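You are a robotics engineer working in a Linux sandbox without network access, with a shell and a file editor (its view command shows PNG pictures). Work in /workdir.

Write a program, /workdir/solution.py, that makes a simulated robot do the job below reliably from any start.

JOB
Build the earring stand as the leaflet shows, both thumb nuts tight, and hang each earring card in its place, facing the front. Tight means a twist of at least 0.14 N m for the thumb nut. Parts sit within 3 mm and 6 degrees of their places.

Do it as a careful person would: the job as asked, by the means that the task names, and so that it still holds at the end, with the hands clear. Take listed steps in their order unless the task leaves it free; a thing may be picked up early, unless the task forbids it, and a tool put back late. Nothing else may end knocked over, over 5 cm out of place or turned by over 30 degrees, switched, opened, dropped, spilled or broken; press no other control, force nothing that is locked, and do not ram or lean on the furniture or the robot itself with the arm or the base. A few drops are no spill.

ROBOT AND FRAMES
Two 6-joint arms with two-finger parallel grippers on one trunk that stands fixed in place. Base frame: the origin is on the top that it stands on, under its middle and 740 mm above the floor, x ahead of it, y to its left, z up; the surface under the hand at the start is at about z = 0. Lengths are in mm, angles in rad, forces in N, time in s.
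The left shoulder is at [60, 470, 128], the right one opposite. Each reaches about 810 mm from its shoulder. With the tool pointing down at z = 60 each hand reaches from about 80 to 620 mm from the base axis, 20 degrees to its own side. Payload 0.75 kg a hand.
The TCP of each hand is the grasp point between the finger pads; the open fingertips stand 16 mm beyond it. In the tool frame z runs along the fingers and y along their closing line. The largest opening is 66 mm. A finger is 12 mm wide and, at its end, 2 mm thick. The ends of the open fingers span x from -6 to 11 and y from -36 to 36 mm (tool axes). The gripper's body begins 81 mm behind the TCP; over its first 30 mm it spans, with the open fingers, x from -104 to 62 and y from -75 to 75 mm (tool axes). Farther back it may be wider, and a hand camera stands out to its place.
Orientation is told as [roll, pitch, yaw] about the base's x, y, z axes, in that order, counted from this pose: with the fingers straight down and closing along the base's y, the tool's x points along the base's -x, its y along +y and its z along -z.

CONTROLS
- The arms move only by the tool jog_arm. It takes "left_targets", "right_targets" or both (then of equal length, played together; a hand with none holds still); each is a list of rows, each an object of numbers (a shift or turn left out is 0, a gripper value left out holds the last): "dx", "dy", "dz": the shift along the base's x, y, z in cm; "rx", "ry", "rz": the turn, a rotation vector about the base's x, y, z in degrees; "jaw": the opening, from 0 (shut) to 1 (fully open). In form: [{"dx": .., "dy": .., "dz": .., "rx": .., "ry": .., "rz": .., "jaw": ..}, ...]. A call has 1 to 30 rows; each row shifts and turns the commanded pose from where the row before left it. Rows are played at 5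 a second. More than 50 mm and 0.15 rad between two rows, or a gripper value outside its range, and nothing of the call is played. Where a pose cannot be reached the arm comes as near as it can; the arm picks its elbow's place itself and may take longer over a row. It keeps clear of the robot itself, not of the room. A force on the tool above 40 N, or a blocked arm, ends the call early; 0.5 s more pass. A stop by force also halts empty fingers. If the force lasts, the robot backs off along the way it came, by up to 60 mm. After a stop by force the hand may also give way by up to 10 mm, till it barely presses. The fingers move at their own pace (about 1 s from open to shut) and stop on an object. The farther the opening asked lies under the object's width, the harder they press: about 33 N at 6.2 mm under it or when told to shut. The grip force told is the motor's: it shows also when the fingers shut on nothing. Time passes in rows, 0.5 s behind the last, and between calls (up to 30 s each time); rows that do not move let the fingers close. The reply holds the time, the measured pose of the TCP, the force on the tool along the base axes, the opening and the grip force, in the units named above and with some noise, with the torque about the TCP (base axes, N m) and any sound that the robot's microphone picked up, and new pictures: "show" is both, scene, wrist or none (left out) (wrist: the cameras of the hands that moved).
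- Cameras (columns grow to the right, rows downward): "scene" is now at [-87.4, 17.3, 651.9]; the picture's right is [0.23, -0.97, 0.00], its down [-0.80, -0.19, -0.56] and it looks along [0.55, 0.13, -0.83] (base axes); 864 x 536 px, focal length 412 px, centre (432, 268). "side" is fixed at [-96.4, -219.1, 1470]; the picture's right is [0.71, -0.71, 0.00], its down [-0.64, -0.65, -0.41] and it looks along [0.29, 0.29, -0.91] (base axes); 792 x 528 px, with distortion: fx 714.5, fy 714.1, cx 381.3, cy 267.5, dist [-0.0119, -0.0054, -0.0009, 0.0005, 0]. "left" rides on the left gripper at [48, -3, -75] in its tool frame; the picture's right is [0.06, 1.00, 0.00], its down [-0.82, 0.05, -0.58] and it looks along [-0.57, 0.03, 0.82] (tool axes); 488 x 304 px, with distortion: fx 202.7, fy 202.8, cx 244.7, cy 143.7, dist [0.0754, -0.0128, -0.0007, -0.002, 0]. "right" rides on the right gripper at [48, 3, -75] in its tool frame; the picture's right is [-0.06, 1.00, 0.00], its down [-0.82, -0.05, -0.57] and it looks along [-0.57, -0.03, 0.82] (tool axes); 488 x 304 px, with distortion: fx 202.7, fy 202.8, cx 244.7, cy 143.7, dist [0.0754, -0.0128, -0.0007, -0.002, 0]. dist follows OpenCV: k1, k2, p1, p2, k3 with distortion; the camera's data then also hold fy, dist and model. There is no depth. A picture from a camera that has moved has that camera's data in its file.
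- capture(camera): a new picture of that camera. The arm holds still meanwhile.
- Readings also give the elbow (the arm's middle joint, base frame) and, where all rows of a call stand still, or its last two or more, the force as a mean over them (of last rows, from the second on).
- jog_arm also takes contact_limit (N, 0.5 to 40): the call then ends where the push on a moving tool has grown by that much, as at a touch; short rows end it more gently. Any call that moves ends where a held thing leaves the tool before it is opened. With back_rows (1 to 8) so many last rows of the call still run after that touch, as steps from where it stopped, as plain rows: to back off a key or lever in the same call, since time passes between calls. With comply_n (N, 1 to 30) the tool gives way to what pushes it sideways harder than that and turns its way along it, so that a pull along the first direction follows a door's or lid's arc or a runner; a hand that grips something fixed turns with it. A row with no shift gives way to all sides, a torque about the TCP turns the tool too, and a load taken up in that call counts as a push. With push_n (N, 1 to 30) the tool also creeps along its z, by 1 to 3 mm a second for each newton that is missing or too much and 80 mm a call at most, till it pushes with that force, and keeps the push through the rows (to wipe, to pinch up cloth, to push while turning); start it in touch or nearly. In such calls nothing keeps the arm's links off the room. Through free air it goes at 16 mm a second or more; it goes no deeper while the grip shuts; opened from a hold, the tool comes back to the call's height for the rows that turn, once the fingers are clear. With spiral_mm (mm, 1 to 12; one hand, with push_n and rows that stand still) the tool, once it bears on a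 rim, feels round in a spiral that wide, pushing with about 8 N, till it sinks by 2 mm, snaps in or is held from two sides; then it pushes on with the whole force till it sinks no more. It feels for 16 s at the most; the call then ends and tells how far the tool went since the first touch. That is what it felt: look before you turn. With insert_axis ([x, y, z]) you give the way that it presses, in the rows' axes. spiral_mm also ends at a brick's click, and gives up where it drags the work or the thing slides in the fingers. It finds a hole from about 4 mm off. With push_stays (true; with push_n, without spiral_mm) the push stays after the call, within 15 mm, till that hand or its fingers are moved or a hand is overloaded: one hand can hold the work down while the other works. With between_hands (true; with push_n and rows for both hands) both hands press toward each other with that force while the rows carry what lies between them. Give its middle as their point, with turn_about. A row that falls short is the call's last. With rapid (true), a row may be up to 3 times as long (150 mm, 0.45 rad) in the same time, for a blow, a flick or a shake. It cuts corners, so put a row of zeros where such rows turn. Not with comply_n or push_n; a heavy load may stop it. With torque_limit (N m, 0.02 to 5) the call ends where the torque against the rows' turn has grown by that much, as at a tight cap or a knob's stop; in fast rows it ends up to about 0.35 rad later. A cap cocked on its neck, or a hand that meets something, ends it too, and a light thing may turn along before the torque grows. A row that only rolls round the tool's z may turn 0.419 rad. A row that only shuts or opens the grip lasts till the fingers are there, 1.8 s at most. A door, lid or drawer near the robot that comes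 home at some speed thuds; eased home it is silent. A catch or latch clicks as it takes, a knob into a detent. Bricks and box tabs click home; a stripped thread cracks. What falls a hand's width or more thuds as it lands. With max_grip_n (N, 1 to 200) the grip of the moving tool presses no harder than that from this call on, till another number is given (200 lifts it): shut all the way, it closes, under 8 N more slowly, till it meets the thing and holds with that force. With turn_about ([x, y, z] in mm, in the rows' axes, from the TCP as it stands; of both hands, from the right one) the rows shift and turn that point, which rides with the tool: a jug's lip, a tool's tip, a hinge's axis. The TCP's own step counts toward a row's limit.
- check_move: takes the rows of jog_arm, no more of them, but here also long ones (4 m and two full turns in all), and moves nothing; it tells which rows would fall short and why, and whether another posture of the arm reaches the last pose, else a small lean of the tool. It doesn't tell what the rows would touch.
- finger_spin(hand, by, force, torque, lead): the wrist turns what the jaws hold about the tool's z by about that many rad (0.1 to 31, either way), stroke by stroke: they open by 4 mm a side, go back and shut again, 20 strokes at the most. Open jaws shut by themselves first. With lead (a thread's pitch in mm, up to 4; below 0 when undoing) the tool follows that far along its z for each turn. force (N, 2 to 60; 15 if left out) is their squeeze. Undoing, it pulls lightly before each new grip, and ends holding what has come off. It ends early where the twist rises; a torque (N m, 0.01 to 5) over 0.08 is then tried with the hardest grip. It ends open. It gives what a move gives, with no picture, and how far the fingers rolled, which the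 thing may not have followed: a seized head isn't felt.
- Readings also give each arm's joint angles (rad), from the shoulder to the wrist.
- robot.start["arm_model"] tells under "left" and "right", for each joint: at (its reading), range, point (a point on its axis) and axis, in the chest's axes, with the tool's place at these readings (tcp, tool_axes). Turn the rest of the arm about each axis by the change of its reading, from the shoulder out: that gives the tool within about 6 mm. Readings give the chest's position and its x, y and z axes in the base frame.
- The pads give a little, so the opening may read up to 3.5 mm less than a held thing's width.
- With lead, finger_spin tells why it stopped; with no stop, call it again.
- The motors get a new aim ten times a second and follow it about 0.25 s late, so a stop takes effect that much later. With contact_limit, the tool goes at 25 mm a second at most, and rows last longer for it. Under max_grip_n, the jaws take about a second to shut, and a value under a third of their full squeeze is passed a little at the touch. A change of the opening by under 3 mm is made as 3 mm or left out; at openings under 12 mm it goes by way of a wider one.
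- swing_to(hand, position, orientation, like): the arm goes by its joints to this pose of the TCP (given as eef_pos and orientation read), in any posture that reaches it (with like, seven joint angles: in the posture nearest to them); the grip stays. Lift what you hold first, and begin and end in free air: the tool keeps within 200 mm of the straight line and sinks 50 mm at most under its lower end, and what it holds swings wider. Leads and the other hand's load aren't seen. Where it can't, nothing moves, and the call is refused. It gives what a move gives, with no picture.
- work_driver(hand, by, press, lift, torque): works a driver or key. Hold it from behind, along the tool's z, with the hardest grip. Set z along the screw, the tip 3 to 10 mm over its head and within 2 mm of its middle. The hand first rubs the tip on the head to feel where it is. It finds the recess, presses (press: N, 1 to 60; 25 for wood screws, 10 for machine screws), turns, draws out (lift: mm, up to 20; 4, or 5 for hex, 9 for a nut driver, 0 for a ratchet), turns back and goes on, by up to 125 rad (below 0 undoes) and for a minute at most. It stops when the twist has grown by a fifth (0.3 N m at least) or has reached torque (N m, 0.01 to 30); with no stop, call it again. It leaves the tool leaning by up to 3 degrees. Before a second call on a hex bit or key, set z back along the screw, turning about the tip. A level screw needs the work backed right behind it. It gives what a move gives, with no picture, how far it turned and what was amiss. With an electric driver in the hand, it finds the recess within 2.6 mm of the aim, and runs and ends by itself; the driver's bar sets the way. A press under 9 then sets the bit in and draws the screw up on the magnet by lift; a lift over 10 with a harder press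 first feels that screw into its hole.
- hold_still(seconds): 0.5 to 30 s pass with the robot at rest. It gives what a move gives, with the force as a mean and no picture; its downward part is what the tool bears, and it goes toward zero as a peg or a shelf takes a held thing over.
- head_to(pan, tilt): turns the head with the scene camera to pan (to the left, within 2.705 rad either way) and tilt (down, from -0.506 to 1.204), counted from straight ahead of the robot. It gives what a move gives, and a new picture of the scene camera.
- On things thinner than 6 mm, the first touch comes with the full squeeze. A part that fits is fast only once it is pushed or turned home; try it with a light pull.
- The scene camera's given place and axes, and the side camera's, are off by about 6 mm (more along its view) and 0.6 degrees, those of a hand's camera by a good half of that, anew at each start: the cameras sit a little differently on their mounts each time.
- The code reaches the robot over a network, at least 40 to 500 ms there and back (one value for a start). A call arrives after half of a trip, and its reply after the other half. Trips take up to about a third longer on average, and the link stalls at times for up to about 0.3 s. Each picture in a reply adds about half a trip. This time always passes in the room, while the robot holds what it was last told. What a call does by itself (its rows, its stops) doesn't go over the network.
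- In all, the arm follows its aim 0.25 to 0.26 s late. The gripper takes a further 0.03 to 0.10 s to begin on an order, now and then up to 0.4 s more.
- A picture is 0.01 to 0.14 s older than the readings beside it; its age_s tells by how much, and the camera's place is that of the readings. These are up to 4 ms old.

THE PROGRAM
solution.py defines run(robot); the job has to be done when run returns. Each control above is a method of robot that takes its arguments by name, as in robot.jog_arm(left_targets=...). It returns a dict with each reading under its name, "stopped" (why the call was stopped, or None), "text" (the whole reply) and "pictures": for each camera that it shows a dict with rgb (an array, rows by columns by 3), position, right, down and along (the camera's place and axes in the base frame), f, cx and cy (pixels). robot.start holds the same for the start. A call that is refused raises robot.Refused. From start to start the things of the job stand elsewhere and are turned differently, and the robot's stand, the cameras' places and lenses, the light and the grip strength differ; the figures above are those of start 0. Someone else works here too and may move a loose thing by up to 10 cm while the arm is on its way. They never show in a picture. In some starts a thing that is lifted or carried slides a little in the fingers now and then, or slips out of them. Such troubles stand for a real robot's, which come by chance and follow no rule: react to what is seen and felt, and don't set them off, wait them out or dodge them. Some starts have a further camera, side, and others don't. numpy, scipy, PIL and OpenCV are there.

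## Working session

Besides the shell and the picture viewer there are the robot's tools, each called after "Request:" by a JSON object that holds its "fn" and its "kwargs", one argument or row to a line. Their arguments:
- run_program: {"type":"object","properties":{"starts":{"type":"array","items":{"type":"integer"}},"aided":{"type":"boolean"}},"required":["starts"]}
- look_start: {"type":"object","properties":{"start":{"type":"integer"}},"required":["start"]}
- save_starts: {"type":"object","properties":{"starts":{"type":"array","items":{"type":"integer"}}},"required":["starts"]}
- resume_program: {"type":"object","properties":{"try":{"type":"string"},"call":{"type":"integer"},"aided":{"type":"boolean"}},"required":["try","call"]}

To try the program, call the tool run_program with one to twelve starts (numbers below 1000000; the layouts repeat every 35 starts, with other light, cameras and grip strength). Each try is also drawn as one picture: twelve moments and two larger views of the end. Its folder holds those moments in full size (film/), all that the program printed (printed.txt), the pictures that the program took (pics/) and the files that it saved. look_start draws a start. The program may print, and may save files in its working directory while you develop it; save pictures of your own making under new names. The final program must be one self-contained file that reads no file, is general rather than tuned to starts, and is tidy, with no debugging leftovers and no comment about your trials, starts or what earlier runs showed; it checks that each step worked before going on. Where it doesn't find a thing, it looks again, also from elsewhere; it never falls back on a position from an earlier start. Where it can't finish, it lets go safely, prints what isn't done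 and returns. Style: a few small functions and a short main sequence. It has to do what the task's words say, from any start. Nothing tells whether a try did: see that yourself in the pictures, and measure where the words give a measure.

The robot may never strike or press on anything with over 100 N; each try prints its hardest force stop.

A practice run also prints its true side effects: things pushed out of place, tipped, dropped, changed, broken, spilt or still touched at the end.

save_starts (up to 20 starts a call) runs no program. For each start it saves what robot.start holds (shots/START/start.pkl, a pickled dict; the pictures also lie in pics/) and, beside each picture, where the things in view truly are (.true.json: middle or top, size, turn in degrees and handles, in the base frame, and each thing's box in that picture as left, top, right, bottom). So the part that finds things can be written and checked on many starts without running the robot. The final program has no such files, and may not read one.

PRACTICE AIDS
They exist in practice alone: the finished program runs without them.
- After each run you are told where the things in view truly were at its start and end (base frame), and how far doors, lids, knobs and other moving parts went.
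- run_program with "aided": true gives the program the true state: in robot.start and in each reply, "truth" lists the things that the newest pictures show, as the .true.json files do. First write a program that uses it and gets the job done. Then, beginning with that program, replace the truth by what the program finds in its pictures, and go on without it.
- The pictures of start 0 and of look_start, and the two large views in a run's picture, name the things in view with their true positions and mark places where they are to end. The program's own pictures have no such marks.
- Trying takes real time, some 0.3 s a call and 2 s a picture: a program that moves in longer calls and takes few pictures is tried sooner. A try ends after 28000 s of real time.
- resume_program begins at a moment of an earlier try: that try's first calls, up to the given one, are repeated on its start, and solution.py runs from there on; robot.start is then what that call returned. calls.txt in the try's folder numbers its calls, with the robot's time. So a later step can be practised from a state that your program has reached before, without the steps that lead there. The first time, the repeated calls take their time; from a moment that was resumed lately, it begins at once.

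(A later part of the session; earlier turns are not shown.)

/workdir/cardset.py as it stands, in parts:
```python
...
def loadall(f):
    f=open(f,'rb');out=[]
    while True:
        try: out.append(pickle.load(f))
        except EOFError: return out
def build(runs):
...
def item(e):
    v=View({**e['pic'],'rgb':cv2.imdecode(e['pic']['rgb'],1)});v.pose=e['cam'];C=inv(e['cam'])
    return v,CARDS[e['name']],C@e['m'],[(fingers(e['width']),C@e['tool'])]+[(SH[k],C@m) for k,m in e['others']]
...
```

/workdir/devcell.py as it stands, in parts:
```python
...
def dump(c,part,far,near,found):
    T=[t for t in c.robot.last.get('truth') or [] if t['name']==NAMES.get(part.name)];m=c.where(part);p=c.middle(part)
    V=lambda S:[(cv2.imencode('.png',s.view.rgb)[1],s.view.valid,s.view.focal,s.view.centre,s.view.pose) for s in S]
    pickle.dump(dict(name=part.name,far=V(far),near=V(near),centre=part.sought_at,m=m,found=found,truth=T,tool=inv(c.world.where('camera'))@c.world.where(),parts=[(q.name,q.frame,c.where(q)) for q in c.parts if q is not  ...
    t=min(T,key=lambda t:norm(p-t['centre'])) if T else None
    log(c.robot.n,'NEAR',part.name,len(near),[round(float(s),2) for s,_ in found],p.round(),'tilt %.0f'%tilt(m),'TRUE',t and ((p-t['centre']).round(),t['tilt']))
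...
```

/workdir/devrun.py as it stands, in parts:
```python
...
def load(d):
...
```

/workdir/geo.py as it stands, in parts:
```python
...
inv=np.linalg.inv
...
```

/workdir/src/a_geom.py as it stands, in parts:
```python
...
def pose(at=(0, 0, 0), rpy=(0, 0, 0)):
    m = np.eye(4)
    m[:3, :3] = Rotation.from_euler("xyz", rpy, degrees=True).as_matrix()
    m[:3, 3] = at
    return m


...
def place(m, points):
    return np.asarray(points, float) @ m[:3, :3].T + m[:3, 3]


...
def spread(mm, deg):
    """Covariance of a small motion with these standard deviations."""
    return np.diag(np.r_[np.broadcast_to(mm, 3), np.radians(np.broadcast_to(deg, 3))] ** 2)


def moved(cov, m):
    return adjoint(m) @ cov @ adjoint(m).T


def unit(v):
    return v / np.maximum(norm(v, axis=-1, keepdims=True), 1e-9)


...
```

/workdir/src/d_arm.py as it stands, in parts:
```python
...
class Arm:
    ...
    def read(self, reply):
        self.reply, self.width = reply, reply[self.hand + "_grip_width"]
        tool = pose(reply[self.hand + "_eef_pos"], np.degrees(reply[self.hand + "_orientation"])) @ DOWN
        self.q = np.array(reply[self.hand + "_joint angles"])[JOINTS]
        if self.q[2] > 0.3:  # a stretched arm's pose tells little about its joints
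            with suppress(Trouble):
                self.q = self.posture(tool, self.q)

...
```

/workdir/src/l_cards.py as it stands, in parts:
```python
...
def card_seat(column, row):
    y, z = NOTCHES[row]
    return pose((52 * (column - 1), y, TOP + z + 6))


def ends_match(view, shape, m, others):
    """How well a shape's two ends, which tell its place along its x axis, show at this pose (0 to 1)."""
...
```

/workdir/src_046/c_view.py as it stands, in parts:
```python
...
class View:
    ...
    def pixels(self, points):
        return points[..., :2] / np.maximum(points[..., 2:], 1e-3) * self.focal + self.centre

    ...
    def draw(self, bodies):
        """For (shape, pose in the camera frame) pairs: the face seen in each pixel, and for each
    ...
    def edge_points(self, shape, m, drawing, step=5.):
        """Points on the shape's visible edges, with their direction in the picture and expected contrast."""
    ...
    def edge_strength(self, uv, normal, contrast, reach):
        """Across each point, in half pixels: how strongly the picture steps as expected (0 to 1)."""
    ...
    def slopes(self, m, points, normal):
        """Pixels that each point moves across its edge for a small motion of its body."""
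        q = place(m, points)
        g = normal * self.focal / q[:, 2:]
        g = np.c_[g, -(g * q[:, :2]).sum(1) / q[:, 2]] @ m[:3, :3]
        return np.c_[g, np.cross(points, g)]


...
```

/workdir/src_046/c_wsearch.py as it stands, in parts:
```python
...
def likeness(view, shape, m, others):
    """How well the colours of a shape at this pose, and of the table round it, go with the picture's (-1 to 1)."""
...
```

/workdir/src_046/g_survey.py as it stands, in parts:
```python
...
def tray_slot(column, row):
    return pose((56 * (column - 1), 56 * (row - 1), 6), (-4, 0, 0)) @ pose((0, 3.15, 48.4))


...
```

View /workdir/v/a.png

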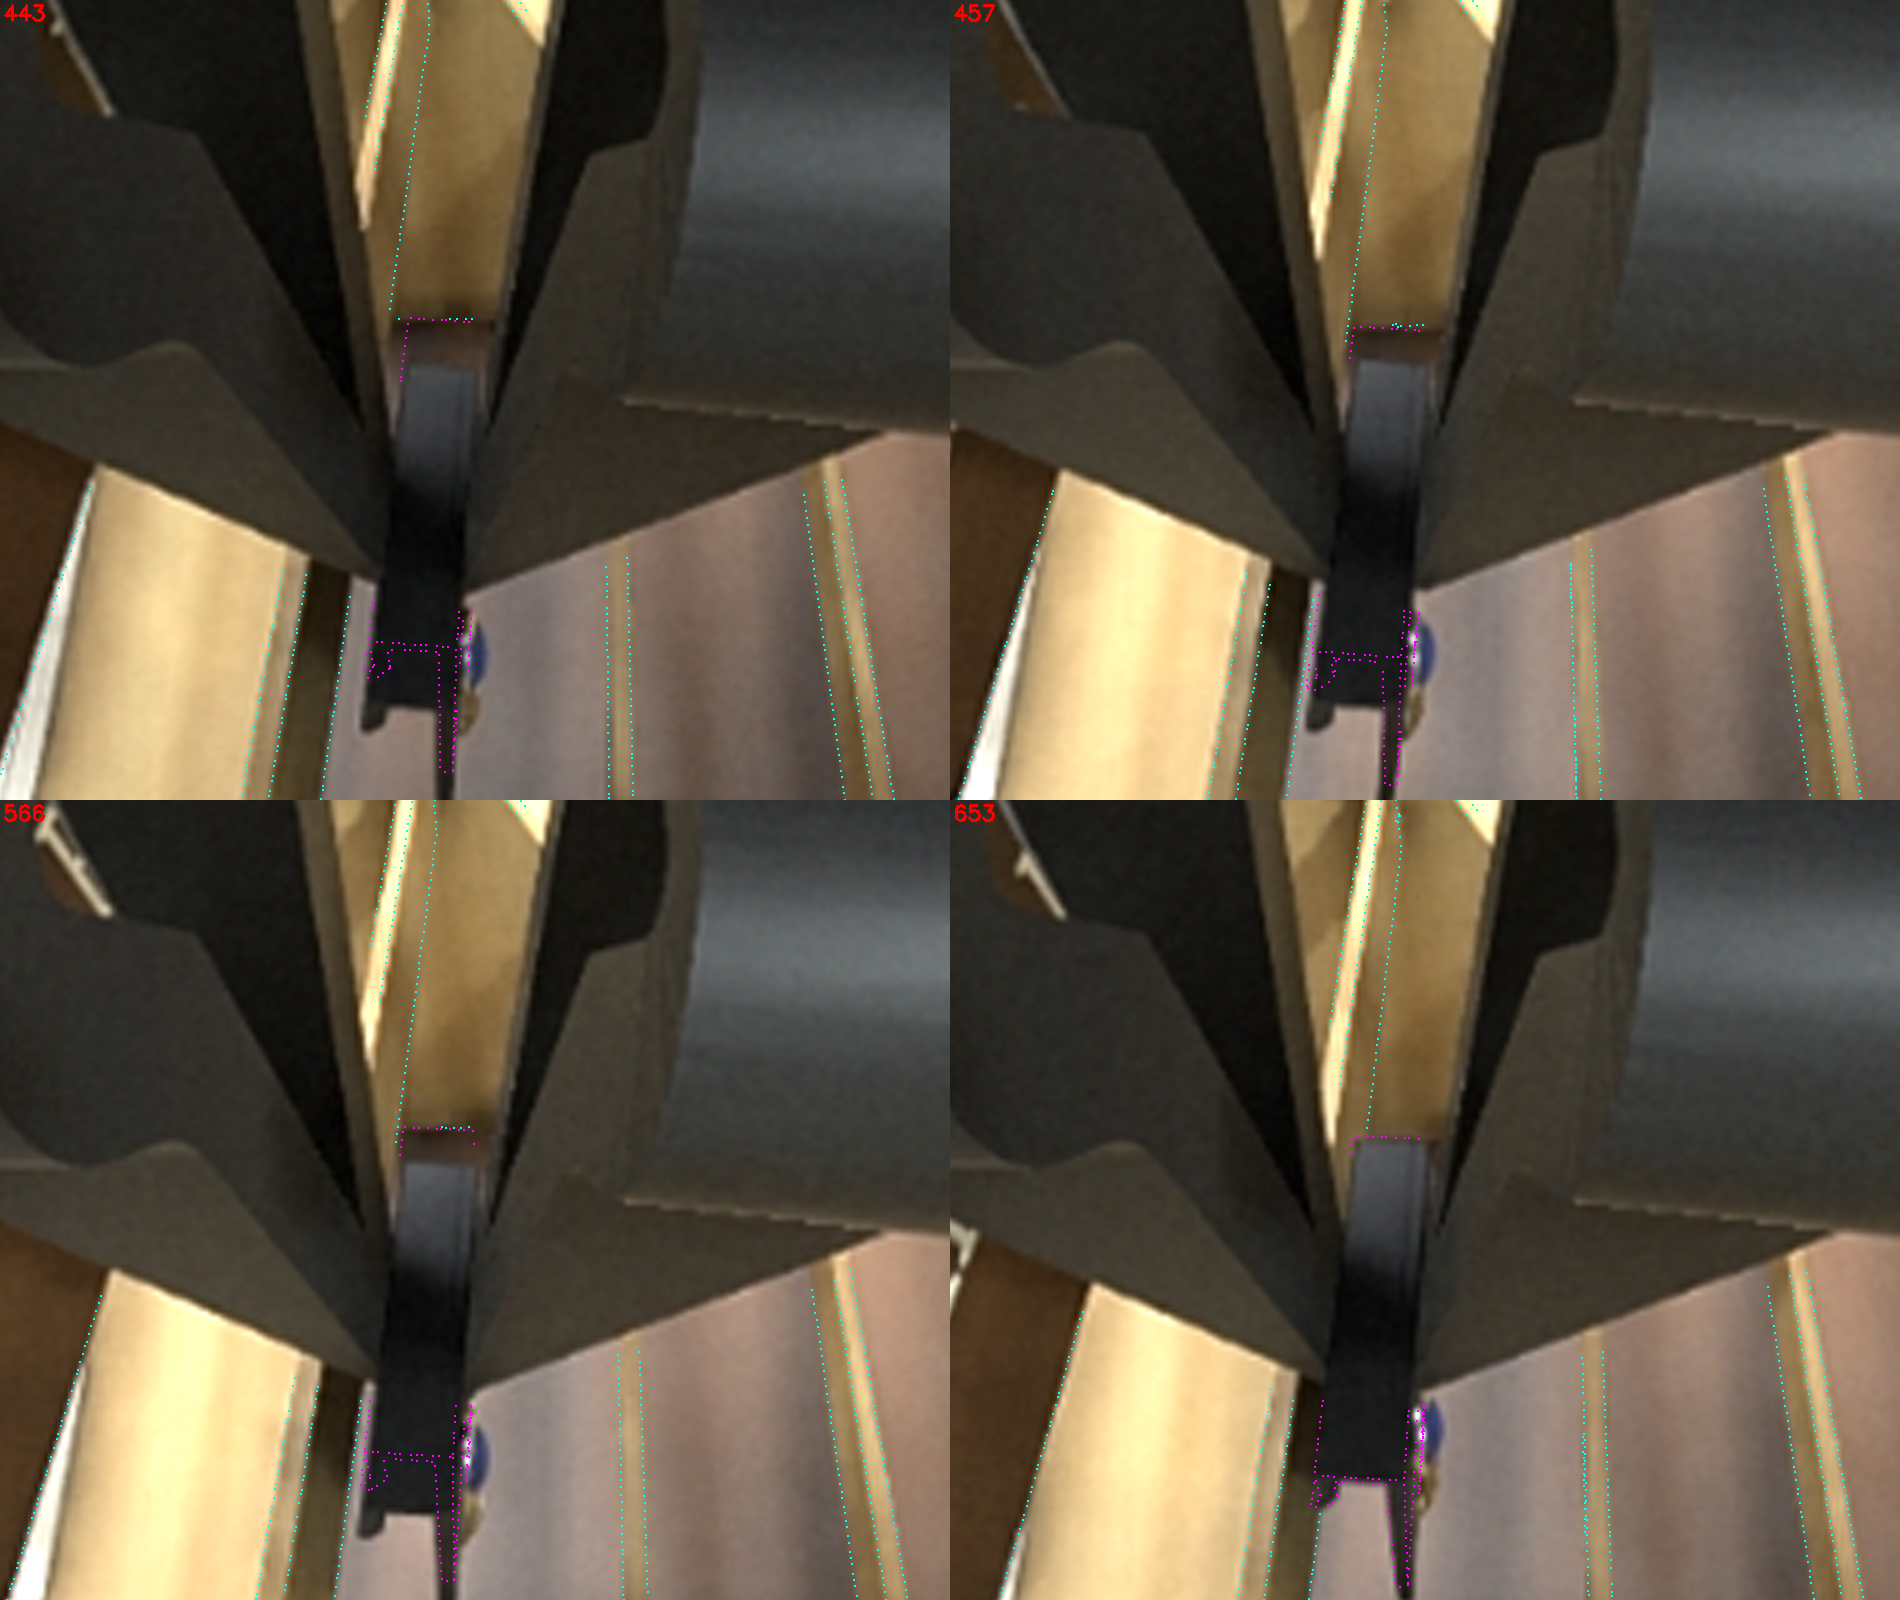

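```bash
cd /workdir && cat cardset.py; cat t83.py; cat src/b_parts.py | sed -n 1,102p
```

```text
"dataset of card fits from aided runs -> cardset.pkl: (run, call, kind, name, picture(png), camera, tool, width, card pose, others, true x error)"
from dev import *
import re
SH={'base':BASE,'rack':RACK,'tray':TRAY,'side':SIDE,'rail':RAIL,'sign':SIGN,'nut':NUT,**CARDS}
def loadall(f):
    f=open(f,'rb');out=[]
    while True:
        try: out.append(pickle.load(f))
        except EOFError: return out
def build(runs):
    out=[]
    for d in runs:
        S=loadall(d+'/states.pkl');R=loadall(d+'/rec.pkl');n0=R[0][2]['n0']
        by={}
        for s in S: by.setdefault(s[0],[]).append(s)
        L={};step=None
        for l in open(d+'/log.txt'):
            m=re.match(r'(\d+) STEP (\d+) (\w+)',l)
            if m: step=m[3]
            m=re.match(r'(\d+) +locate (\w+) (\w+) (\w+) (\S+)/(\d+)',l)
            if m: L.setdefault(int(m[1]),[]).append((m[2],m[3],m[4]=='True',step))
        for n,ls in L.items():
            ss=by[n]
            for j,(name,frame,ok,step) in enumerate(ls):
                if name not in CARDS or frame not in('tray','stand','tool') or not ok: continue
                k=len(ss)-len(ls)+j;a,b=ss[k-1],ss[k]
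                def rel(s,i):
                    F=s[2] if frame=='tool' else [m for nm,_,m in s[4] if nm=={'tray':'tray','stand':'base'}[frame]][0]
                    return inv(F)@s[4][i][2]
                ch=[i for i,p in enumerate(b[4]) if p[0]==name and p[1]==frame and abs(rel(a,i)-rel(b,i)).max()>1e-6]
                if len(ch)!=1 or 'left' not in R[n-n0][2]['pictures']: continue
                i=ch[0];T=R[n-n0][2].get('truth') or [];err=None
                cards=[t for t in T if t['name']=='earring card'];base=[t for t in T if t['name']=='earring stand base']
                mid=place(b[4][i][2],CARDS[name].middle)
                if cards:
                    t=min(cards,key=lambda t:norm(mid-t['centre']));err=(inv(b[4][i][2])[:3,:3]@(mid-t['centre']))
                kind=frame if step!='check_row' or frame!='stand' else 'front'
                out.append(dict(run=d,n=n,kind=kind,name=name,pic=R[n-n0][2]['pictures']['left'],cam=b[1],tool=b[2],width=b[3],m=b[4][i][2],prior=b[4][i][2]@inv(rel(b,i))@rel(a,i),others=[(nm,m) for q,(nm,_,m) in enumerate(b[4]) if q!=i and nm in SH],err=err))
    return out
def item(e):
    v=View({**e['pic'],'rgb':cv2.imdecode(e['pic']['rgb'],1)});v.pose=e['cam'];C=inv(e['cam'])
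    return v,CARDS[e['name']],C@e['m'],[(fingers(e['width']),C@e['tool'])]+[(SH[k],C@m) for k,m in e['others']]
if __name__=='__main__':
    D=build(sorted(glob.glob('runs/046_start*')+glob.glob('runs/042_start*')));pickle.dump(D,open('cardset.pkl','wb'))
    for k in ('tray','tool','stand','front'):
        E=np.array([e['err'] for e in D if e['kind']==k and e['err'] is not None]);print(k,len(E),E.mean(0).round(1),E.std(0).round(1),abs(E[:,0]).max().round(1))
from cardset import *
from multiprocessing import Pool
D=pickle.load(open('cardset.pkl','rb'));idx,K,R,P=pickle.load(open('t80.pkl','rb'))
COV=spread((2.5,0.7,1),(4,0.5,0.5))
def one(j):
    v,sh,m,oth=item(D[idx[j]]);return [ends_match(v,sh,p,oth) for p in P[j]]
def absent(i):
    "an empty seat or slot in the same picture"
    e=D[i];v,sh,m,oth=item(e);F=[q for k,q in e['others'] if k==('tray' if e['kind']=='tray' else 'base')][0];C=inv(e['cam'])
    spots=[F@tray_slot(a,b) for a in range(3) for b in range(3)] if e['kind']=='tray' else [F@card_seat(a,b) for a in range(3) for b in range(3)]
    spots=[s for s in spots if min(norm(s[:3,3]-q[:3,3]) for k,q in e['others']+[(e['name'],e['m'])] if k in CARDS)>30]
    if not spots: return None
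    s=min(spots,key=lambda s:norm(s[:3,3]-e['m'][:3,3]))
    if norm(s[:3,3]-e['m'][:3,3])>62: return None
    oth=oth+[(sh,m)];best=(0,)
    for x in range(-15,16,3):
        f=Fit(v,sh,C@s@pose((x,0,0)),COV,oth);en=ends_match(v,sh,f.pose,oth);best=max(best,(f.share+en-abs(x)/100,f.share,en,likeness(v,sh,f.pose,oth)))
    return (e['kind'],*best) if len(best)>1 else None
if __name__=='__main__':
    p=Pool(2);E=p.map(one,range(len(idx)));A=p.map(absent,[i for i,k in zip(idx,K) if k[0]!='tool'][::2]);pickle.dump((E,[a for a in A if a]),open('t83.pkl','wb'))
# ---------------------------------------------------------------- the parts (mm)
# Stand frame: x to the right and y to the back as seen from the front, z up from the table.

NEAR = 12
TABLE, WALNUT, BIRCH, STEEL = (200, 170, 110), (102, 80, 60), (200, 165, 105), (150, 150, 150)
HOLE, RUBBER, MASK, BRASS = (30, 22, 18), (35, 35, 35), (4, 4, 4), (200, 160, 50)
SHADE, PAPER, MIRROR = (90, 68, 40), (235, 235, 235), (165, 128, 52)
CARD_COLOURS = {"black": ((58, 56, 52), (60, 75, 150), (125, 120, 110)),  # the card, its stones and its leaves
                "cream": ((235, 225, 180), (75, 115, 60), (135, 105, 40)),
                "teal": ((60, 140, 130), (210, 120, 60), (150, 85, 50)),
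                "pink": ((230, 152, 150), (215, 200, 160), (145, 110, 40))}
TOP, SIDE_X, STUD_Y, STUD_TOP, FOOT = 16, 85, -72, 33, 8
NOTCHES = [(-24, 62), (14, 90), (52, 118), (78, 146)]  # (y, height) on a side: three rails, the sign


def notch(at, level, half, depth, chamfer):
    c = np.sign(depth) * chamfer
    return [(at - half - chamfer, level), (at - half, level + c), (at - half, level + depth),
            (at + half, level + depth), (at + half, level + c), (at + half + chamfer, level)]


def base_shape():
    shape = box(-104, 104, -90, 90, 0, TOP, WALNUT)
    for x in (-SIDE_X, SIDE_X):
        shape += patch(rectangle(x - 3.45, x + 3.45, 23.5, 64.5), TOP, HOLE)
        shape += plate(circle(x, STUD_Y, 2.55), 2, TOP, STUD_TOP, STEEL)
    return shape


def side_shape():
    outline = [(-56, 0)]
    for y, z in NOTCHES:
        outline += [(y - 12 if z < 140 else 68, z), *notch(y, z, 1.87, -8, 0.8), (min(y + 12, 87), z)]
    outline += [(87, 0), (64, 0), (64, -10), (24, -10), (24, 0)]
    return (plate(outline, 0, -3, 3, BIRCH) + box(-11, 11, -83, -50, 0, FOOT, BIRCH)
            + patch(circle(0, STUD_Y, 3), FOOT, HOLE))


def bar_shape(height, colour):
    outline = [(-98, 0), *notch(-SIDE_X, 0, 3.5, 6, 2.3), *notch(SIDE_X, 0, 3.5, 6, 2.3), (98, 0)]
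    return plate(outline + [(98, height), (-98, height)], 1, -1.5, 1.5, colour)


def rack_shape():
    shape = box(-56, 128, -108, 92, 0, 16, BIRCH)
    for y in (-66, 50):
        for x0, x1 in ((26, 34), (38, 60), (64, 86), (90, 112), (116, 124)):
            shape += box(x0, x1, y - 4, y + 4, 16, 29.5, BIRCH)
    for x in (-40, 0):
        shape += patch(rectangle(x - 3.45, x + 3.45, 21.5, 62.5), 16, HOLE) + box(x - 2, x + 2, -76, -72, 16, 23, STEEL)
    return shape


def card_shape(colour):
    """The origin is under the middle of the hook, where the rail's top comes."""
    outline = [(-3.95, -48.4), (-2.35, -48.4), (-2.35, 0), (2.35, 0), (2.35, -6), (4.2, -10), (5.2, -9.5),
               (3.95, -6), (3.95, 1.6), (-3.95, 1.6)]
    paper, stone, leaf = CARD_COLOURS[colour]
    earrings = Shape()
    for x in (-8.3, 8.3):
        drop = [(x, -14.5), (x - 4.3, -18), (x - 4.3, -24), (x, -31), (x + 4.3, -24), (x + 4.3, -18)]
        earrings += patch(circle(x, -9.8, 4.4, 8), 5.2, stone) + patch(drop, 5, leaf)
    return plate(outline, 0, -18, 18, paper) + earrings.at(pose(rpy=(90, 0, 0)))


def tray_shape():
    shape = box(-78, 78, -80, 80, 0, 18, BIRCH)
    for y in (-56, 0, 56):
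        shape += patch(rectangle(-78, 78, y - 2.4, y + 2.4), 18, SHADE)
    return shape


@lru_cache(64)
def fingers(width, colour=MASK):
    """Both fingers in the tool frame: all of them as a mask, or their tapered ends to be fitted."""
    rings = [(-0.9, 9.1, 0.07, 1.3, 15.3), (-17.4, 18.7, 4.7, 22.4, -32), (-26, 27, 7, 28, -56), (-22, 22, 5, 28, -80)]
    shape = Shape()
    for sign in (-1, 1):
        ends = [[(x, sign * (y + width / 2), r[4]) for x, y in rectangle(*r[:4])] for r in rings]
        for lower, upper in zip(ends, ends[1:] if colour == MASK else ends[1:2]):
            shape += loft(lower, upper, colour)
    shape.edges = [e for e in shape.edges if e[:2, 2].max() > 0
                   and not any(p[0] > 15 and abs(p[1]) < width / 2 + 10 for p in e[:2])]
    return shape


def hand_points(width):
    return np.r_[fingers(width).points, PALM.points]


PALM = (box(-40, 40, -75, 75, -90, -81, MASK) + box(-104, -40, -38, 38, -90, -81, MASK)
        + box(30, 66, -24, 24, -70, -60, MASK))
BASE, SIDE, RACK = base_shape(), side_shape(), rack_shape()
TRAY, CARDS = tray_shape(), {colour: card_shape(colour) for colour in CARD_COLOURS}
NUT_FAR = plate(circle(0, 0, 10.5, 24), 2, 3.5, 12, BRASS) + patch(circle(0, 0, 2.75), 12, HOLE)
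NUT = Shape(plate(circle(0, 0, 11, 24), 2, 4, 12.8, MIRROR).faces) + patch(circle(0, 0, 10.9, 24), 13, MIRROR)
WHOLE_NUT = (plate(circle(0, 0, 10.9, 24), 2, 4, 13, MIRROR) + plate(circle(0, 0, 5.5), 2, 0, 4, MIRROR)
             + patch(circle(0, 0, 2.6), 13, HOLE) + patch(circle(0, 0, 2.6), 0, HOLE).at(pose(rpy=(180, 0, 0))))
LEAFLET = box(-205, 205, 0, 1.5, 0, 310, PAPER).at(pose(rpy=(-33, 0, 0)))
RAIL, SIGN = bar_shape(20, BIRCH), bar_shape(46, WALNUT)
```

```bash
cd /workdir && export OMP_NUM_THREADS=1 OPENBLAS_NUM_THREADS=1 && python3 - <<'E'
s=open('cardset.py').read()
s=s.replace(r"m=re.match(r'(\d+) +locate (\w+) (\w+) (\w+) (\S+)/(\d+)',l)",r"m=re.match(r'(\d+) +(?:locate|card) (\w+) (\w+) (\w+) ',l)")
open('cardset.py','w').write(s)
E
cat > t86.py <<'E'
from cardset import *
D=build(sorted(glob.glob('runs/048_start*')));pickle.dump(D,open('cardset48.pkl','wb'))
for k in ('tray','tool','stand','front'):
    E=np.array([e['err'] for e in D if e['kind']==k and e['err'] is not None]);print(k,len(E),E.mean(0).round(1),E.std(0).round(1),np.sort(abs(E[:,0]))[-12:].round(1))
for e in D:
    if e['kind']=='tool' and (e['err'] is None or abs(e['err'][0])>1.6) and abs((inv(e['prior'])@e['m'])[0,3])>1.6: print(e['run'][5:],e['n'],e['name'],(inv(e['prior'])@e['m'])[:3,3].round(1),e['err'] if e['err'] is None else e['err'].round(1))
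e=[e for e in D if e['run'].endswith('92') and e['n']==443][0]
v,sh,m,oth=item(e);p=inv(e['cam'])@e['prior']
for x in range(-9,10,3):
    f=Fit(v,sh,p@pose((x,0,0)),spread((1.5,.4,1.2),(.7,2,.7)),oth);print(x,(inv(p)@f.pose)[:3,3].round(1),round(f.share,2),f.count,round(ends_match(v,sh,f.pose,oth),2))
E
python3 t86.py
```

```text
tray 100 [-0.3 -2.6 -0.2] [2.5 5.  0.5] [3.9 3.9 4.3 4.9 5.  5.1 5.3 5.8 6.  6.1 6.1 6.8]
tool 119 [ 0.1 -0.9  0.2] [3.2 4.2 1.3] [ 5.5  5.5  5.6  5.6  5.7  6.2  6.3  6.4  6.4  6.8  7.  11.8]
stand 136 [-0.5 -1.7 -0.1] [3.1 4.3 0.6] [5.3 5.6 5.6 5.6 5.7 5.7 5.7 5.8 5.9 6.3 6.4 6.7]
front 174 [ 0.3 -2.2  0.3] [3.  4.1 0.6] [6.3 6.3 6.3 6.7 6.9 7.  7.  7.2 7.8 7.8 8.1 8.4]
048_start82 437 black [-1.8  0.4 -1.3] [-3.  -0.2 -0.8]
048_start83 608 black [ 2.3  0.5 -0.1] [ 2.7 -6.3 -2.4]
048_start87 522 teal [ 2.  -0.   1.2] [ 1.8 -4.8 -1.7]
048_start88 413 black [2.  0.1 1.8] [ 2.4 -2.3  0.8]
048_start88 528 teal [10.2  0.   0.2] [11.8 -3.1  0.8]
048_start89 455 teal [-1.9 -0.1 -0.5] [5.5 6.7 0.3]
048_start91 460 cream [-2.3  0.1 -0.7] [-3.9 -0.5  1.4]
048_start91 477 black [ 2.  -0.1  1.5] [-3.4  0.2 -0.3]
048_start92 443 black [5.3 0.1 0. ] [ 2.3 -5.1  2.6]
048_start92 566 black [ 4.4  0.5 -0.5] [ 2.4 -4.  -0.2]
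048_start92 580 black [ 4.7  0.1 -0.7] [ 2.7 -3.5 -0.2]
-9 [-10.2   0.8  -1. ] 0.42 70 0.26
-6 [-6.3 -0.2  0.5] 0.39 59 0.06
-3 [-2.7 -0.2  0.7] 0.43 57 0.16
0 [ 0.4  0.4 -1.4] 0.57 51 0.27
3 [4.8 0.1 0.6] 0.49 45 0.47
6 [5.3 0.1 0. ] 0.53 42 0.47
9 [ 9.   0.1 -0.2] 0.47 36 0.43
```

```bash
cd /workdir && cat t80.py t84.py; cat src/c_wsearch.py | sed -n 40,71p
```

```text
from cardset import *
from multiprocessing import Pool
D=pickle.load(open('cardset.pkl','rb'))
COV={'tray':moved(spread((3,0.3,0.4),(4,0.3,0.3)),pose((0,-3,-44))),'tool':spread((1.5,0.4,1.2),(0.7,2,0.7)),'stand':spread((2.5,0.7,1),(4,0.5,0.5)),'front':spread((2.5,0.7,1),(4,0.5,0.5))}
def one(i):
    e=D[i];v,sh,m,oth=item(e);prior=inv(e['cam'])@e['prior'];d=(inv(prior)@m)[0,3];out=[];P=[]
    for dx in np.arange(-18,19,3)+np.random.default_rng(i).uniform(-1.5,1.5):
        f=Fit(v,sh,prior@pose((d+dx,0,0)),COV[e['kind']],oth)
        p,n,c=v.edge_points(sh,f.pose,v.draw([(sh,f.pose),*oth]),2.)
        if len(p)<8: out.append((dx,99,0,0,0,0,0,0,0));P.append(f.pose);continue
        sl=v.slopes(f.pose,p,n);w=unit(sl[:,:3])[:,0]**2
        st,wh=v.edge_strength(v.pixels(place(f.pose,p)),n,c,3);mt=(st*np.exp(-0.5*(wh/0.9)**2)).max(1)
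        w2=w*(abs(p[:,0])>17)
        out.append((dx,(inv(m)@f.pose)[0,3],f.share,likeness(v,sh,f.pose,oth),f.count,(w*mt).sum()/max(w.sum(),3),(w2*mt).sum()/max(w2.sum(),3),w2.sum(),(w2*mt).sum()));P.append(f.pose)
    return np.array(out),np.array(P)
if __name__=='__main__':
    rng=np.random.default_rng(0);idx=np.concatenate([rng.permutation([i for i,e in enumerate(D) if e['kind']==k])[:(110 if k=='front' else 220)] for k in COV])
    t=time.time();R=Pool(2).map(one,idx);pickle.dump((idx,[(D[i]['kind'],D[i]['name'],D[i]['run'][5:],D[i]['n']) for i in idx],[r[0] for r in R],[r[1] for r in R]),open('t80.pkl','wb'));print(time.time()-t)
"where real drops landed, in the stand's frame"
from cardset import *
for f in sorted(glob.glob('runs/0[34]*/log.txt')):
    if 'left the tool' not in open(f).read(): continue
    d=f[:-8];R=loadall(d+'/rec.pkl');R=[(a,b,{k:v for k,v in c.items() if k!='pictures'}) for a,b,c in R];g=None
    for n,(name,kw,r) in enumerate(R):
        if 'left_eef_pos' not in r: continue
        rows=kw.get('left_targets') or []
        if any(x.get('jaw')==0 for x in rows) and not any('rz' in x for x in rows): g=r
        if r.get('stopped') and 'left the tool' in r['stopped'] and g and 6<g['left_grip_width']<9:
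            T=[q[2]['truth'] for q in R[n+1:n+14] if q[2].get('truth')]
            B=[t for q in R[max(n-30,0):n+14] for t in q[2].get('truth') or [] if t['name']=='earring stand base']
            if not B: continue
            S=inv(pose(B[-1]['centre'][:2]+[0],(0,0,B[-1]['yaw'])))
            fallen={tuple(place(S,t['centre']).round()) for tt in T[:6] for t in tt if t['name']=='earring card' and (t.get('tilt') or 0)>20}
            print(d[5:],n,'grip',place(S,g['left_eef_pos']).round(),'stop',place(S,r['left_eef_pos']).round(),r['stopped'].split()[3],'/',len(rows),'yaw',B[-1]['yaw'],'fallen',[np.array(x).astype(int).tolist() for x in fallen][:3])
    for _, m in sorted(found, key=lambda item: -item[0]):
        if all(norm(to_vec(inv(other) @ m) / (15, 15, 15, 1, 1, 0.3)) > 1 for other in best):
            best.append(m)
            if len(best) == 8:
                break
    return best


def likeness(view, shape, m, others):
    """How well the colours of a shape at this pose, and of the table round it, go with the picture's (-1 to 1)."""
    face, body, _, colours = view.draw([(shape, m), *others])
    own = (body[face] == 0).astype(np.uint8)
    area = (cv2.dilate(own, np.ones((7, 7))) > 0) & (body[face] <= 0) & view.valid
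    if area.sum() < 20:
        return 0.
    expected, seen = colours[face[area]], np.log(view.light[area])
    expected, seen = expected - expected.mean(0), seen - seen.mean(0)
    return (expected * seen).sum() / max(norm(expected) * norm(seen), 1e-6)


def find(view, shape, centre, reach, turns, others):
    """The pose of a shape that stands on the table within reach of the centre, or None."""
    best, least = None, 1.0
    for m in candidates(view, edge_maps(view, others), shape, centre, reach, turns)[:3]:
        cov = moved(spread(5, 0.6), inv(m) @ view.pose) + spread((3, 3, 0.1), (0.1, 0.1, 2))
        fit = Fit(view, shape, inv(view.pose) @ m, cov, others)
        score = fit.share + likeness(view, shape, fit.pose, others)
        if score > least:
            least, best = score, view.pose @ fit.pose
    return best
```

```bash
cd /workdir && export OMP_NUM_THREADS=1 OPENBLAS_NUM_THREADS=1 && cat > t87.py <<'E'
"sweep of fits with features, and true x errors relative to the base"
from cardset import *
from multiprocessing import Pool
D=pickle.load(open('cardset48.pkl','rb'))+pickle.load(open('cardset.pkl','rb'))
D=[e for e in D if e['kind']=='tool']
TR={}
for run in {e['run'] for e in D}:
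    R=loadall(run+'/rec.pkl');n0=R[0][2]['n0']
    for e in D:
        if e['run']==run: TR[run,e['n']]=R[e['n']-n0][2].get('truth') or []
def one(i):
    e=D[i];v,sh,m,oth=item(e);prior=inv(e['cam'])@e['prior'];T=TR[e['run'],e['n']]
    b=[t for t in T if t['name']=='earring stand base'];cards=[t for t in T if t['name']=='earring card']
    if not b or not cards: return None
    B=inv(pose(b[0]['centre'][:2]+[0],(0,0,b[0]['yaw'])));F=inv([q for k,q in e['others'] if k=='base'][0])@e['cam']
    C=place(B,[t['centre'] for t in cards]);c=C[norm(C-place(F@prior,sh.middle),axis=1).argmin()]
    if norm(c-place(F@prior,sh.middle))>15: return None
    out=[];P=[]
    for x in range(-9,10,3):
        f=Fit(v,sh,prior@pose((x,0,0)),spread((1.5,.4,1.2),(.7,2,.7)),oth);P.append(f.pose)
        out.append((x,(inv(prior)@f.pose)[0,3],(place(F@f.pose,sh.middle)-c)[0],f.share,ends_match(v,sh,f.pose,oth),likeness(v,sh,f.pose,oth),f.count))
    return i,(place(F@prior,sh.middle)-c)[0],np.array(out),np.array(P)
if __name__=='__main__':
    t=time.time();R=[r for r in Pool(2).map(one,range(len(D))) if r];pickle.dump(([D[r[0]] for r in R],R),open('t87.pkl','wb'));print(len(R),time.time()-t)
E
python3 t87.py; cat > t88.py <<'E'
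from dev import *
D,R=pickle.load(open('t87.pkl','rb'));A=np.array([r[2] for r in R]);pr=np.array([r[1] for r in R])
def rep(name,e): print('%-28s sd %.2f  >1.7: %d  >2.5: %d  >3.5: %d max %.1f'%(name,e.std(),(abs(e)>1.7).sum(),(abs(e)>2.5).sum(),(abs(e)>3.5).sum(),abs(e).max()))
rep('prior',pr);rep('x=0 fit',A[:,3,2])
for we,wl,wd in product((0,1),(0,.5,1,2),(0,1/60,1/30)):
    S=A[...,3]+we*A[...,4]+wl*A[...,5]-wd*abs(A[...,1])-abs(A[...,0])/150;k=S.argmax(1);rep('ends %g like %g d %.3f'%(we,wl,wd),A[np.arange(len(A)),k,2])
E
python3 t88.py
```

```text
362 79.58799958229065
prior                        sd 1.35  >1.7: 51  >2.5: 17  >3.5: 8 max 9.0
x=0 fit                      sd 1.38  >1.7: 42  >2.5: 14  >3.5: 9 max 9.8
ends 0 like 0 d 0.000        sd 1.11  >1.7: 33  >2.5: 4  >3.5: 1 max 8.9
ends 0 like 0 d 0.017        sd 1.05  >1.7: 31  >2.5: 3  >3.5: 1 max 6.7
ends 0 like 0 d 0.033        sd 1.20  >1.7: 34  >2.5: 7  >3.5: 5 max 7.9
ends 0 like 0.5 d 0.000      sd 1.86  >1.7: 58  >2.5: 28  >3.5: 20 max 11.0
ends 0 like 0.5 d 0.017      sd 1.12  >1.7: 37  >2.5: 6  >3.5: 3 max 6.7
ends 0 like 0.5 d 0.033      sd 1.15  >1.7: 37  >2.5: 7  >3.5: 4 max 6.7
ends 0 like 1 d 0.000        sd 3.83  >1.7: 123  >2.5: 97  >3.5: 89 max 12.0
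ends 0 like 1 d 0.017        sd 2.24  >1.7: 71  >2.5: 41  >3.5: 32 max 11.0
ends 0 like 1 d 0.033        sd 1.48  >1.7: 53  >2.5: 20  >3.5: 13 max 9.6
ends 0 like 2 d 0.000        sd 5.98  >1.7: 218  >2.5: 200  >3.5: 190 max 12.9
ends 0 like 2 d 0.017        sd 5.02  >1.7: 179  >2.5: 159  >3.5: 148 max 12.9
ends 0 like 2 d 0.033        sd 3.85  >1.7: 145  >2.5: 116  >3.5: 100 max 11.8
ends 1 like 0 d 0.000        sd 1.51  >1.7: 49  >2.5: 19  >3.5: 17 max 11.1
ends 1 like 0 d 0.017        sd 1.36  >1.7: 45  >2.5: 17  >3.5: 15 max 6.6
ends 1 like 0 d 0.033        sd 1.20  >1.7: 41  >2.5: 12  >3.5: 10 max 4.9
ends 1 like 0.5 d 0.000      sd 1.62  >1.7: 52  >2.5: 23  >3.5: 20 max 11.1
ends 1 like 0.5 d 0.017      sd 1.50  >1.7: 47  >2.5: 19  >3.5: 17 max 11.1
ends 1 like 0.5 d 0.033      sd 1.39  >1.7: 45  >2.5: 18  >3.5: 16 max 6.7
ends 1 like 1 d 0.000        sd 1.78  >1.7: 56  >2.5: 27  >3.5: 23 max 11.1
ends 1 like 1 d 0.017        sd 1.61  >1.7: 53  >2.5: 24  >3.5: 20 max 11.1
ends 1 like 1 d 0.033        sd 1.58  >1.7: 51  >2.5: 24  >3.5: 19 max 11.1
ends 1 like 2 d 0.000        sd 3.46  >1.7: 100  >2.5: 71  >3.5: 66 max 12.9
ends 1 like 2 d 0.017        sd 2.85  >1.7: 83  >2.5: 53  >3.5: 48 max 12.9
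ends 1 like 2 d 0.033        sd 2.20  >1.7: 70  >2.5: 40  >3.5: 36 max 11.1
```

```bash
cd /workdir && export OMP_NUM_THREADS=1 OPENBLAS_NUM_THREADS=1 && cat > t89.py <<'E'
"all kinds: sweep of fits with per-end features; true x errors relative to the base (tray: old accepted fit)"
from cardset import *
from multiprocessing import Pool
D=pickle.load(open('cardset48.pkl','rb'))+[e for k,e in enumerate(pickle.load(open('cardset.pkl','rb'))) if e['kind']=='tool' or k%2]
COV={'tray':moved(spread((3,0.3,0.4),(4,0.3,0.3)),pose((0,-3,-44))),'tool':spread((1.5,0.4,1.2),(0.7,2,0.7)),'stand':spread((2.5,0.7,1),(4,0.5,0.5)),'front':spread((2.5,0.7,1),(4,0.5,0.5))}
TR={}
for run in {e['run'] for e in D}:
    R=loadall(run+'/rec.pkl');n0=R[0][2]['n0']
    for e in D:
        if e['run']==run: TR[run,e['n']]=R[e['n']-n0][2].get('truth') or []
def ends(view,shape,m,others):
    points, normal, contrast = view.edge_points(shape, m, view.draw([(shape, m), *others]), 2.)
    if len(points) < 8: return 0,0,0,0
    strength, where = view.edge_strength(view.pixels(place(m, points)), normal, contrast, 3)
    weights = unit(view.slopes(m, points, normal)[:, :3])[:, 0] ** 2 * [points[:, 0] < 0, points[:, 0] > 0]
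    return (*(weights @ (strength * np.exp(-0.6 * where ** 2)).max(1)),*weights.sum(1))
def one(i):
    e=D[i];v,sh,m,oth=item(e);prior=inv(e['cam'])@e['prior'];T=TR[e['run'],e['n']]
    b=[t for t in T if t['name']=='earring stand base'];cards=[t for t in T if t['name']=='earring card']
    if e['kind']=='tray': err=lambda p:(inv(m)@p)[0,3]
    else:
        if not b or not cards: return None
        B=inv(pose(b[0]['centre'][:2]+[0],(0,0,b[0]['yaw'])));F=inv([q for k,q in e['others'] if k=='base'][0])@e['cam']
        C=place(B,[t['centre'] for t in cards]);c=C[norm(C-place(F@prior,sh.middle),axis=1).argmin()]
        if norm(c-place(F@prior,sh.middle))>15: return None
        err=lambda p:(place(F@p,sh.middle)-c)[0]
    out=[];P=[];reach={'tool':9,'tray':18}.get(e['kind'],15)
    for x in range(-reach,reach+1,3):
        f=Fit(v,sh,prior@pose((x,0,0)),COV[e['kind']],oth);P.append(f.pose)
        out.append((x,(inv(prior)@f.pose)[0,3],err(f.pose),f.share,f.count,*ends(v,sh,f.pose,oth)))
    return (e['kind'],e['name'],e['run'][5:],e['n']),np.array(out)
if __name__=='__main__':
    t=time.time();R=[r for r in Pool(2).map(one,range(len(D)),4) if r];pickle.dump(R,open('t89.pkl','wb'));print(len(R),time.time()-t)
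E
python3 t89.py; cat > t90.py <<'E'
from dev import *
R=pickle.load(open('t89.pkl','rb'))
for name,f in (('none',lambda A:0*A[...,0]),('each3',lambda A:(A[...,5:7]/np.maximum(A[...,7:9],3)).mean(-1)),('each3 x.3',lambda A:.3*(A[...,5:7]/np.maximum(A[...,7:9],3)).mean(-1)),('each8',lambda A:(A[...,5:7]/np.maximum(A[...,7:9],8)).mean(-1)),('each15',lambda A:(A[...,5:7]/np.maximum(A[...,7:9],15)).mean(-1)),('pool',lambda A:A[...,5:7].sum(-1)/np.maximum(A[...,7:9].sum(-1),6)),('pool x.5',lambda A:.5*A[...,5:7].sum(-1)/np.maximum(A[...,7:9].sum(-1),6)),('min',lambda A:(A[...,5:7]/np.maximum(A[...,7:9],3)).min(-1))):
  for wd in (0,1/100):
    s='%-10s %.3f'%(name,wd)
    for kind in ('tray','tool','stand','front'):
        A=np.array([a for k,a in R if k[0]==kind]);S=A[...,3]+f(A)-abs(A[...,0])/150-wd*abs(A[...,1]);k=S.argmax(1);e=A[np.arange(len(A)),k,2];b=np.sort(S.max(1))
        s+=' | %s %d sd %.2f %d %d lo %.2f'%(kind,len(A),e.std(),(abs(e)>2.5).sum(),(abs(e)>3.5).sum(),b[1])
    print(s)
E
python3 t90.py
```

```text
1231 302.826131105423
none       0.000 | tray 212 sd 0.68 5 3 lo 0.50 | tool 362 sd 1.11 4 1 lo 0.32 | stand 276 sd 0.66 1 1 lo 0.44 | front 381 sd 0.52 0 0 lo 0.48
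none       0.010 | tray 212 sd 0.87 6 4 lo 0.46 | tool 362 sd 0.99 2 0 lo 0.31 | stand 276 sd 0.61 1 1 lo 0.44 | front 381 sd 0.52 0 0 lo 0.47
each3      0.000 | tray 212 sd 0.59 4 2 lo 1.11 | tool 362 sd 1.51 19 17 lo 0.75 | stand 276 sd 0.51 0 0 lo 1.10 | front 381 sd 0.52 0 0 lo 1.01
each3      0.010 | tray 212 sd 0.59 4 2 lo 1.09 | tool 362 sd 1.38 18 16 lo 0.74 | stand 276 sd 0.51 0 0 lo 1.10 | front 381 sd 0.52 0 0 lo 1.00
each3 x.3  0.000 | tray 212 sd 0.60 4 2 lo 0.69 | tool 362 sd 1.16 11 7 lo 0.45 | stand 276 sd 0.52 0 0 lo 0.64 | front 381 sd 0.52 0 0 lo 0.65
each3 x.3  0.010 | tray 212 sd 0.59 4 2 lo 0.66 | tool 362 sd 1.13 9 6 lo 0.44 | stand 276 sd 0.52 0 0 lo 0.63 | front 381 sd 0.52 0 0 lo 0.65
each8      0.000 | tray 212 sd 0.59 4 2 lo 0.98 | tool 362 sd 1.13 9 6 lo 0.64 | stand 276 sd 0.52 0 0 lo 0.96 | front 381 sd 0.52 0 0 lo 1.01
each8      0.010 | tray 212 sd 0.59 4 2 lo 0.96 | tool 362 sd 1.12 9 6 lo 0.63 | stand 276 sd 0.52 0 0 lo 0.96 | front 381 sd 0.52 0 0 lo 1.00
each15     0.000 | tray 212 sd 0.59 4 2 lo 0.85 | tool 362 sd 1.18 4 1 lo 0.53 | stand 276 sd 0.51 0 0 lo 0.81 | front 381 sd 0.52 0 0 lo 0.96
each15     0.010 | tray 212 sd 0.59 4 2 lo 0.83 | tool 362 sd 1.00 3 0 lo 0.53 | stand 276 sd 0.51 0 0 lo 0.79 | front 381 sd 0.52 0 0 lo 0.96
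pool       0.000 | tray 212 sd 1.50 5 3 lo 1.04 | tool 362 sd 1.32 4 2 lo 0.64 | stand 276 sd 1.10 1 1 lo 1.05 | front 381 sd 0.52 0 0 lo 1.01
pool       0.010 | tray 212 sd 0.60 4 2 lo 1.01 | tool 362 sd 1.31 4 2 lo 0.63 | stand 276 sd 0.52 0 0 lo 1.05 | front 381 sd 0.52 0 0 lo 1.00
pool x.5   0.000 | tray 212 sd 0.59 4 2 lo 0.78 | tool 362 sd 1.17 3 1 lo 0.47 | stand 276 sd 0.52 0 0 lo 0.74 | front 381 sd 0.52 0 0 lo 0.77
pool x.5   0.010 | tray 212 sd 0.59 4 2 lo 0.76 | tool 362 sd 0.98 2 0 lo 0.46 | stand 276 sd 0.52 0 0 lo 0.73 | front 381 sd 0.52 0 0 lo 0.76
min        0.000 | tray 212 sd 0.60 4 2 lo 0.91 | tool 362 sd 1.37 15 12 lo 0.48 | stand 276 sd 0.51 0 0 lo 0.97 | front 381 sd 0.52 0 0 lo 0.99
min        0.010 | tray 212 sd 0.60 4 2 lo 0.88 | tool 362 sd 1.34 13 11 lo 0.46 | stand 276 sd 0.51 0 0 lo 0.95 | front 381 sd 0.52 0 0 lo 0.99
```

```bash
cd /workdir && export OMP_NUM_THREADS=1 OPENBLAS_NUM_THREADS=1 && cat > t91.py <<'E'
from t89 import *
def absent(i):
    "an empty seat or slot in the same picture"
    e=D[i];v,sh,m,oth=item(e);F=[q for k,q in e['others'] if k==('tray' if e['kind']=='tray' else 'base')][0];C=inv(e['cam'])
    spots=[F@tray_slot(a,b) for a in range(3) for b in range(3)] if e['kind']=='tray' else [F@card_seat(a,b) for a in range(3) for b in range(3)]
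    spots=[s for s in spots if min(norm(s[:3,3]-q[:3,3]) for k,q in e['others']+[(e['name'],e['m'])] if k in CARDS)>30]
    if not spots: return None
    s=min(spots,key=lambda s:norm(s[:3,3]-e['m'][:3,3]))
    if norm(s[:3,3]-e['m'][:3,3])>62: return None
    oth=oth+[(sh,m)];out=[]
    for x in range(-15,16,3):
        f=Fit(v,sh,C@s@pose((x,0,0)),COV[e['kind']],oth);out.append((x,(inv(C@s)@f.pose)[0,3],0,f.share,f.count,*ends(v,sh,f.pose,oth)))
    return e['kind'],np.array(out)
if __name__=='__main__':
    A=[a for a in Pool(2).map(absent,[i for i,e in enumerate(D) if e['kind']!='tool'][::2],4) if a];pickle.dump(A,open('t91.pkl','wb'))
E
python3 t91.py; cat > t92.py <<'E'
from dev import *
R=[(k[0],a) for k,a in pickle.load(open('t89.pkl','rb'))];N=pickle.load(open('t91.pkl','rb'))
for name,f in (('each3',lambda A:(A[...,5:7]/np.maximum(A[...,7:9],3)).mean(-1)),('each15',lambda A:(A[...,5:7]/np.maximum(A[...,7:9],15)).mean(-1)),('pool',lambda A:A[...,5:7].sum(-1)/np.maximum(A[...,7:9].sum(-1),6)),('pool x.5',lambda A:.5*A[...,5:7].sum(-1)/np.maximum(A[...,7:9].sum(-1),6))):
    for kind in ('tray','stand','front'):
        b=[]
        for L in (R,N):
            A=np.array([a for k,a in L if k==kind]);b.append(np.sort((A[...,3]+f(A)-abs(A[...,1])/80).max(1)))
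        print(name,kind,b[0][:5].round(2),len(b[1]),b[1][-5:].round(2))
    A=np.array([a for k,a in R if k=='tool']);S=A[...,3]+f(A)-abs(A[...,1])/80;e=A[np.arange(len(A)),S.argmax(1),2];print('   tool',np.sort(S.max(1))[[0,3,10,30]].round(2),e.std().round(2),np.sort(abs(e))[-6:].round(1))
E
python3 t92.py
```

```text
each3 tray [1.09 1.1  1.1  1.13 1.15] 65 [0.72 0.73 0.77 0.89 0.95]
each3 stand [1.04 1.1  1.14 1.15 1.15] 131 [0.81 0.82 0.85 0.87 0.9 ]
each3 front [0.97 1.   1.03 1.06 1.1 ] 79 [0.74 0.75 0.79 0.84 0.88]
   tool [0.71 0.78 0.88 0.96] 1.52 [ 4.9  5.7  6.   6.3  6.6 11.1]
each15 tray [0.82 0.85 0.85 0.86 0.87] 65 [0.66 0.68 0.74 0.77 0.92]
each15 stand [0.77 0.81 0.82 0.83 0.88] 131 [0.75 0.76 0.79 0.8  0.82]
each15 front [0.93 0.96 0.97 1.   1.03] 79 [0.6  0.62 0.64 0.68 0.7 ]
   tool [0.53 0.58 0.64 0.79] 1.0 [2.4 2.4 2.4 3.  3.4 3.4]
pool tray [1.02 1.03 1.03 1.04 1.06] 65 [0.84 0.86 0.94 1.32 1.42]
pool stand [1.03 1.07 1.07 1.07 1.15] 131 [0.88 0.9  0.91 0.93 0.94]
pool front [0.97 1.   1.02 1.06 1.07] 79 [0.74 0.78 0.82 0.85 0.94]
   tool [0.61 0.69 0.77 0.95] 1.32 [ 2.4  2.4  3.   3.4 11.4 12. ]
pool x.5 tray [0.77 0.78 0.78 0.79 0.79] 65 [0.62 0.64 0.68 0.89 0.95]
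pool x.5 stand [0.73 0.75 0.75 0.76 0.82] 131 [0.66 0.67 0.7  0.71 0.73]
pool x.5 front [0.73 0.76 0.76 0.77 0.8 ] 79 [0.6  0.61 0.65 0.65 0.7 ]
   tool [0.48 0.51 0.57 0.73] 0.99 [2.4 2.4 2.4 3.  3.4 3.4]
```

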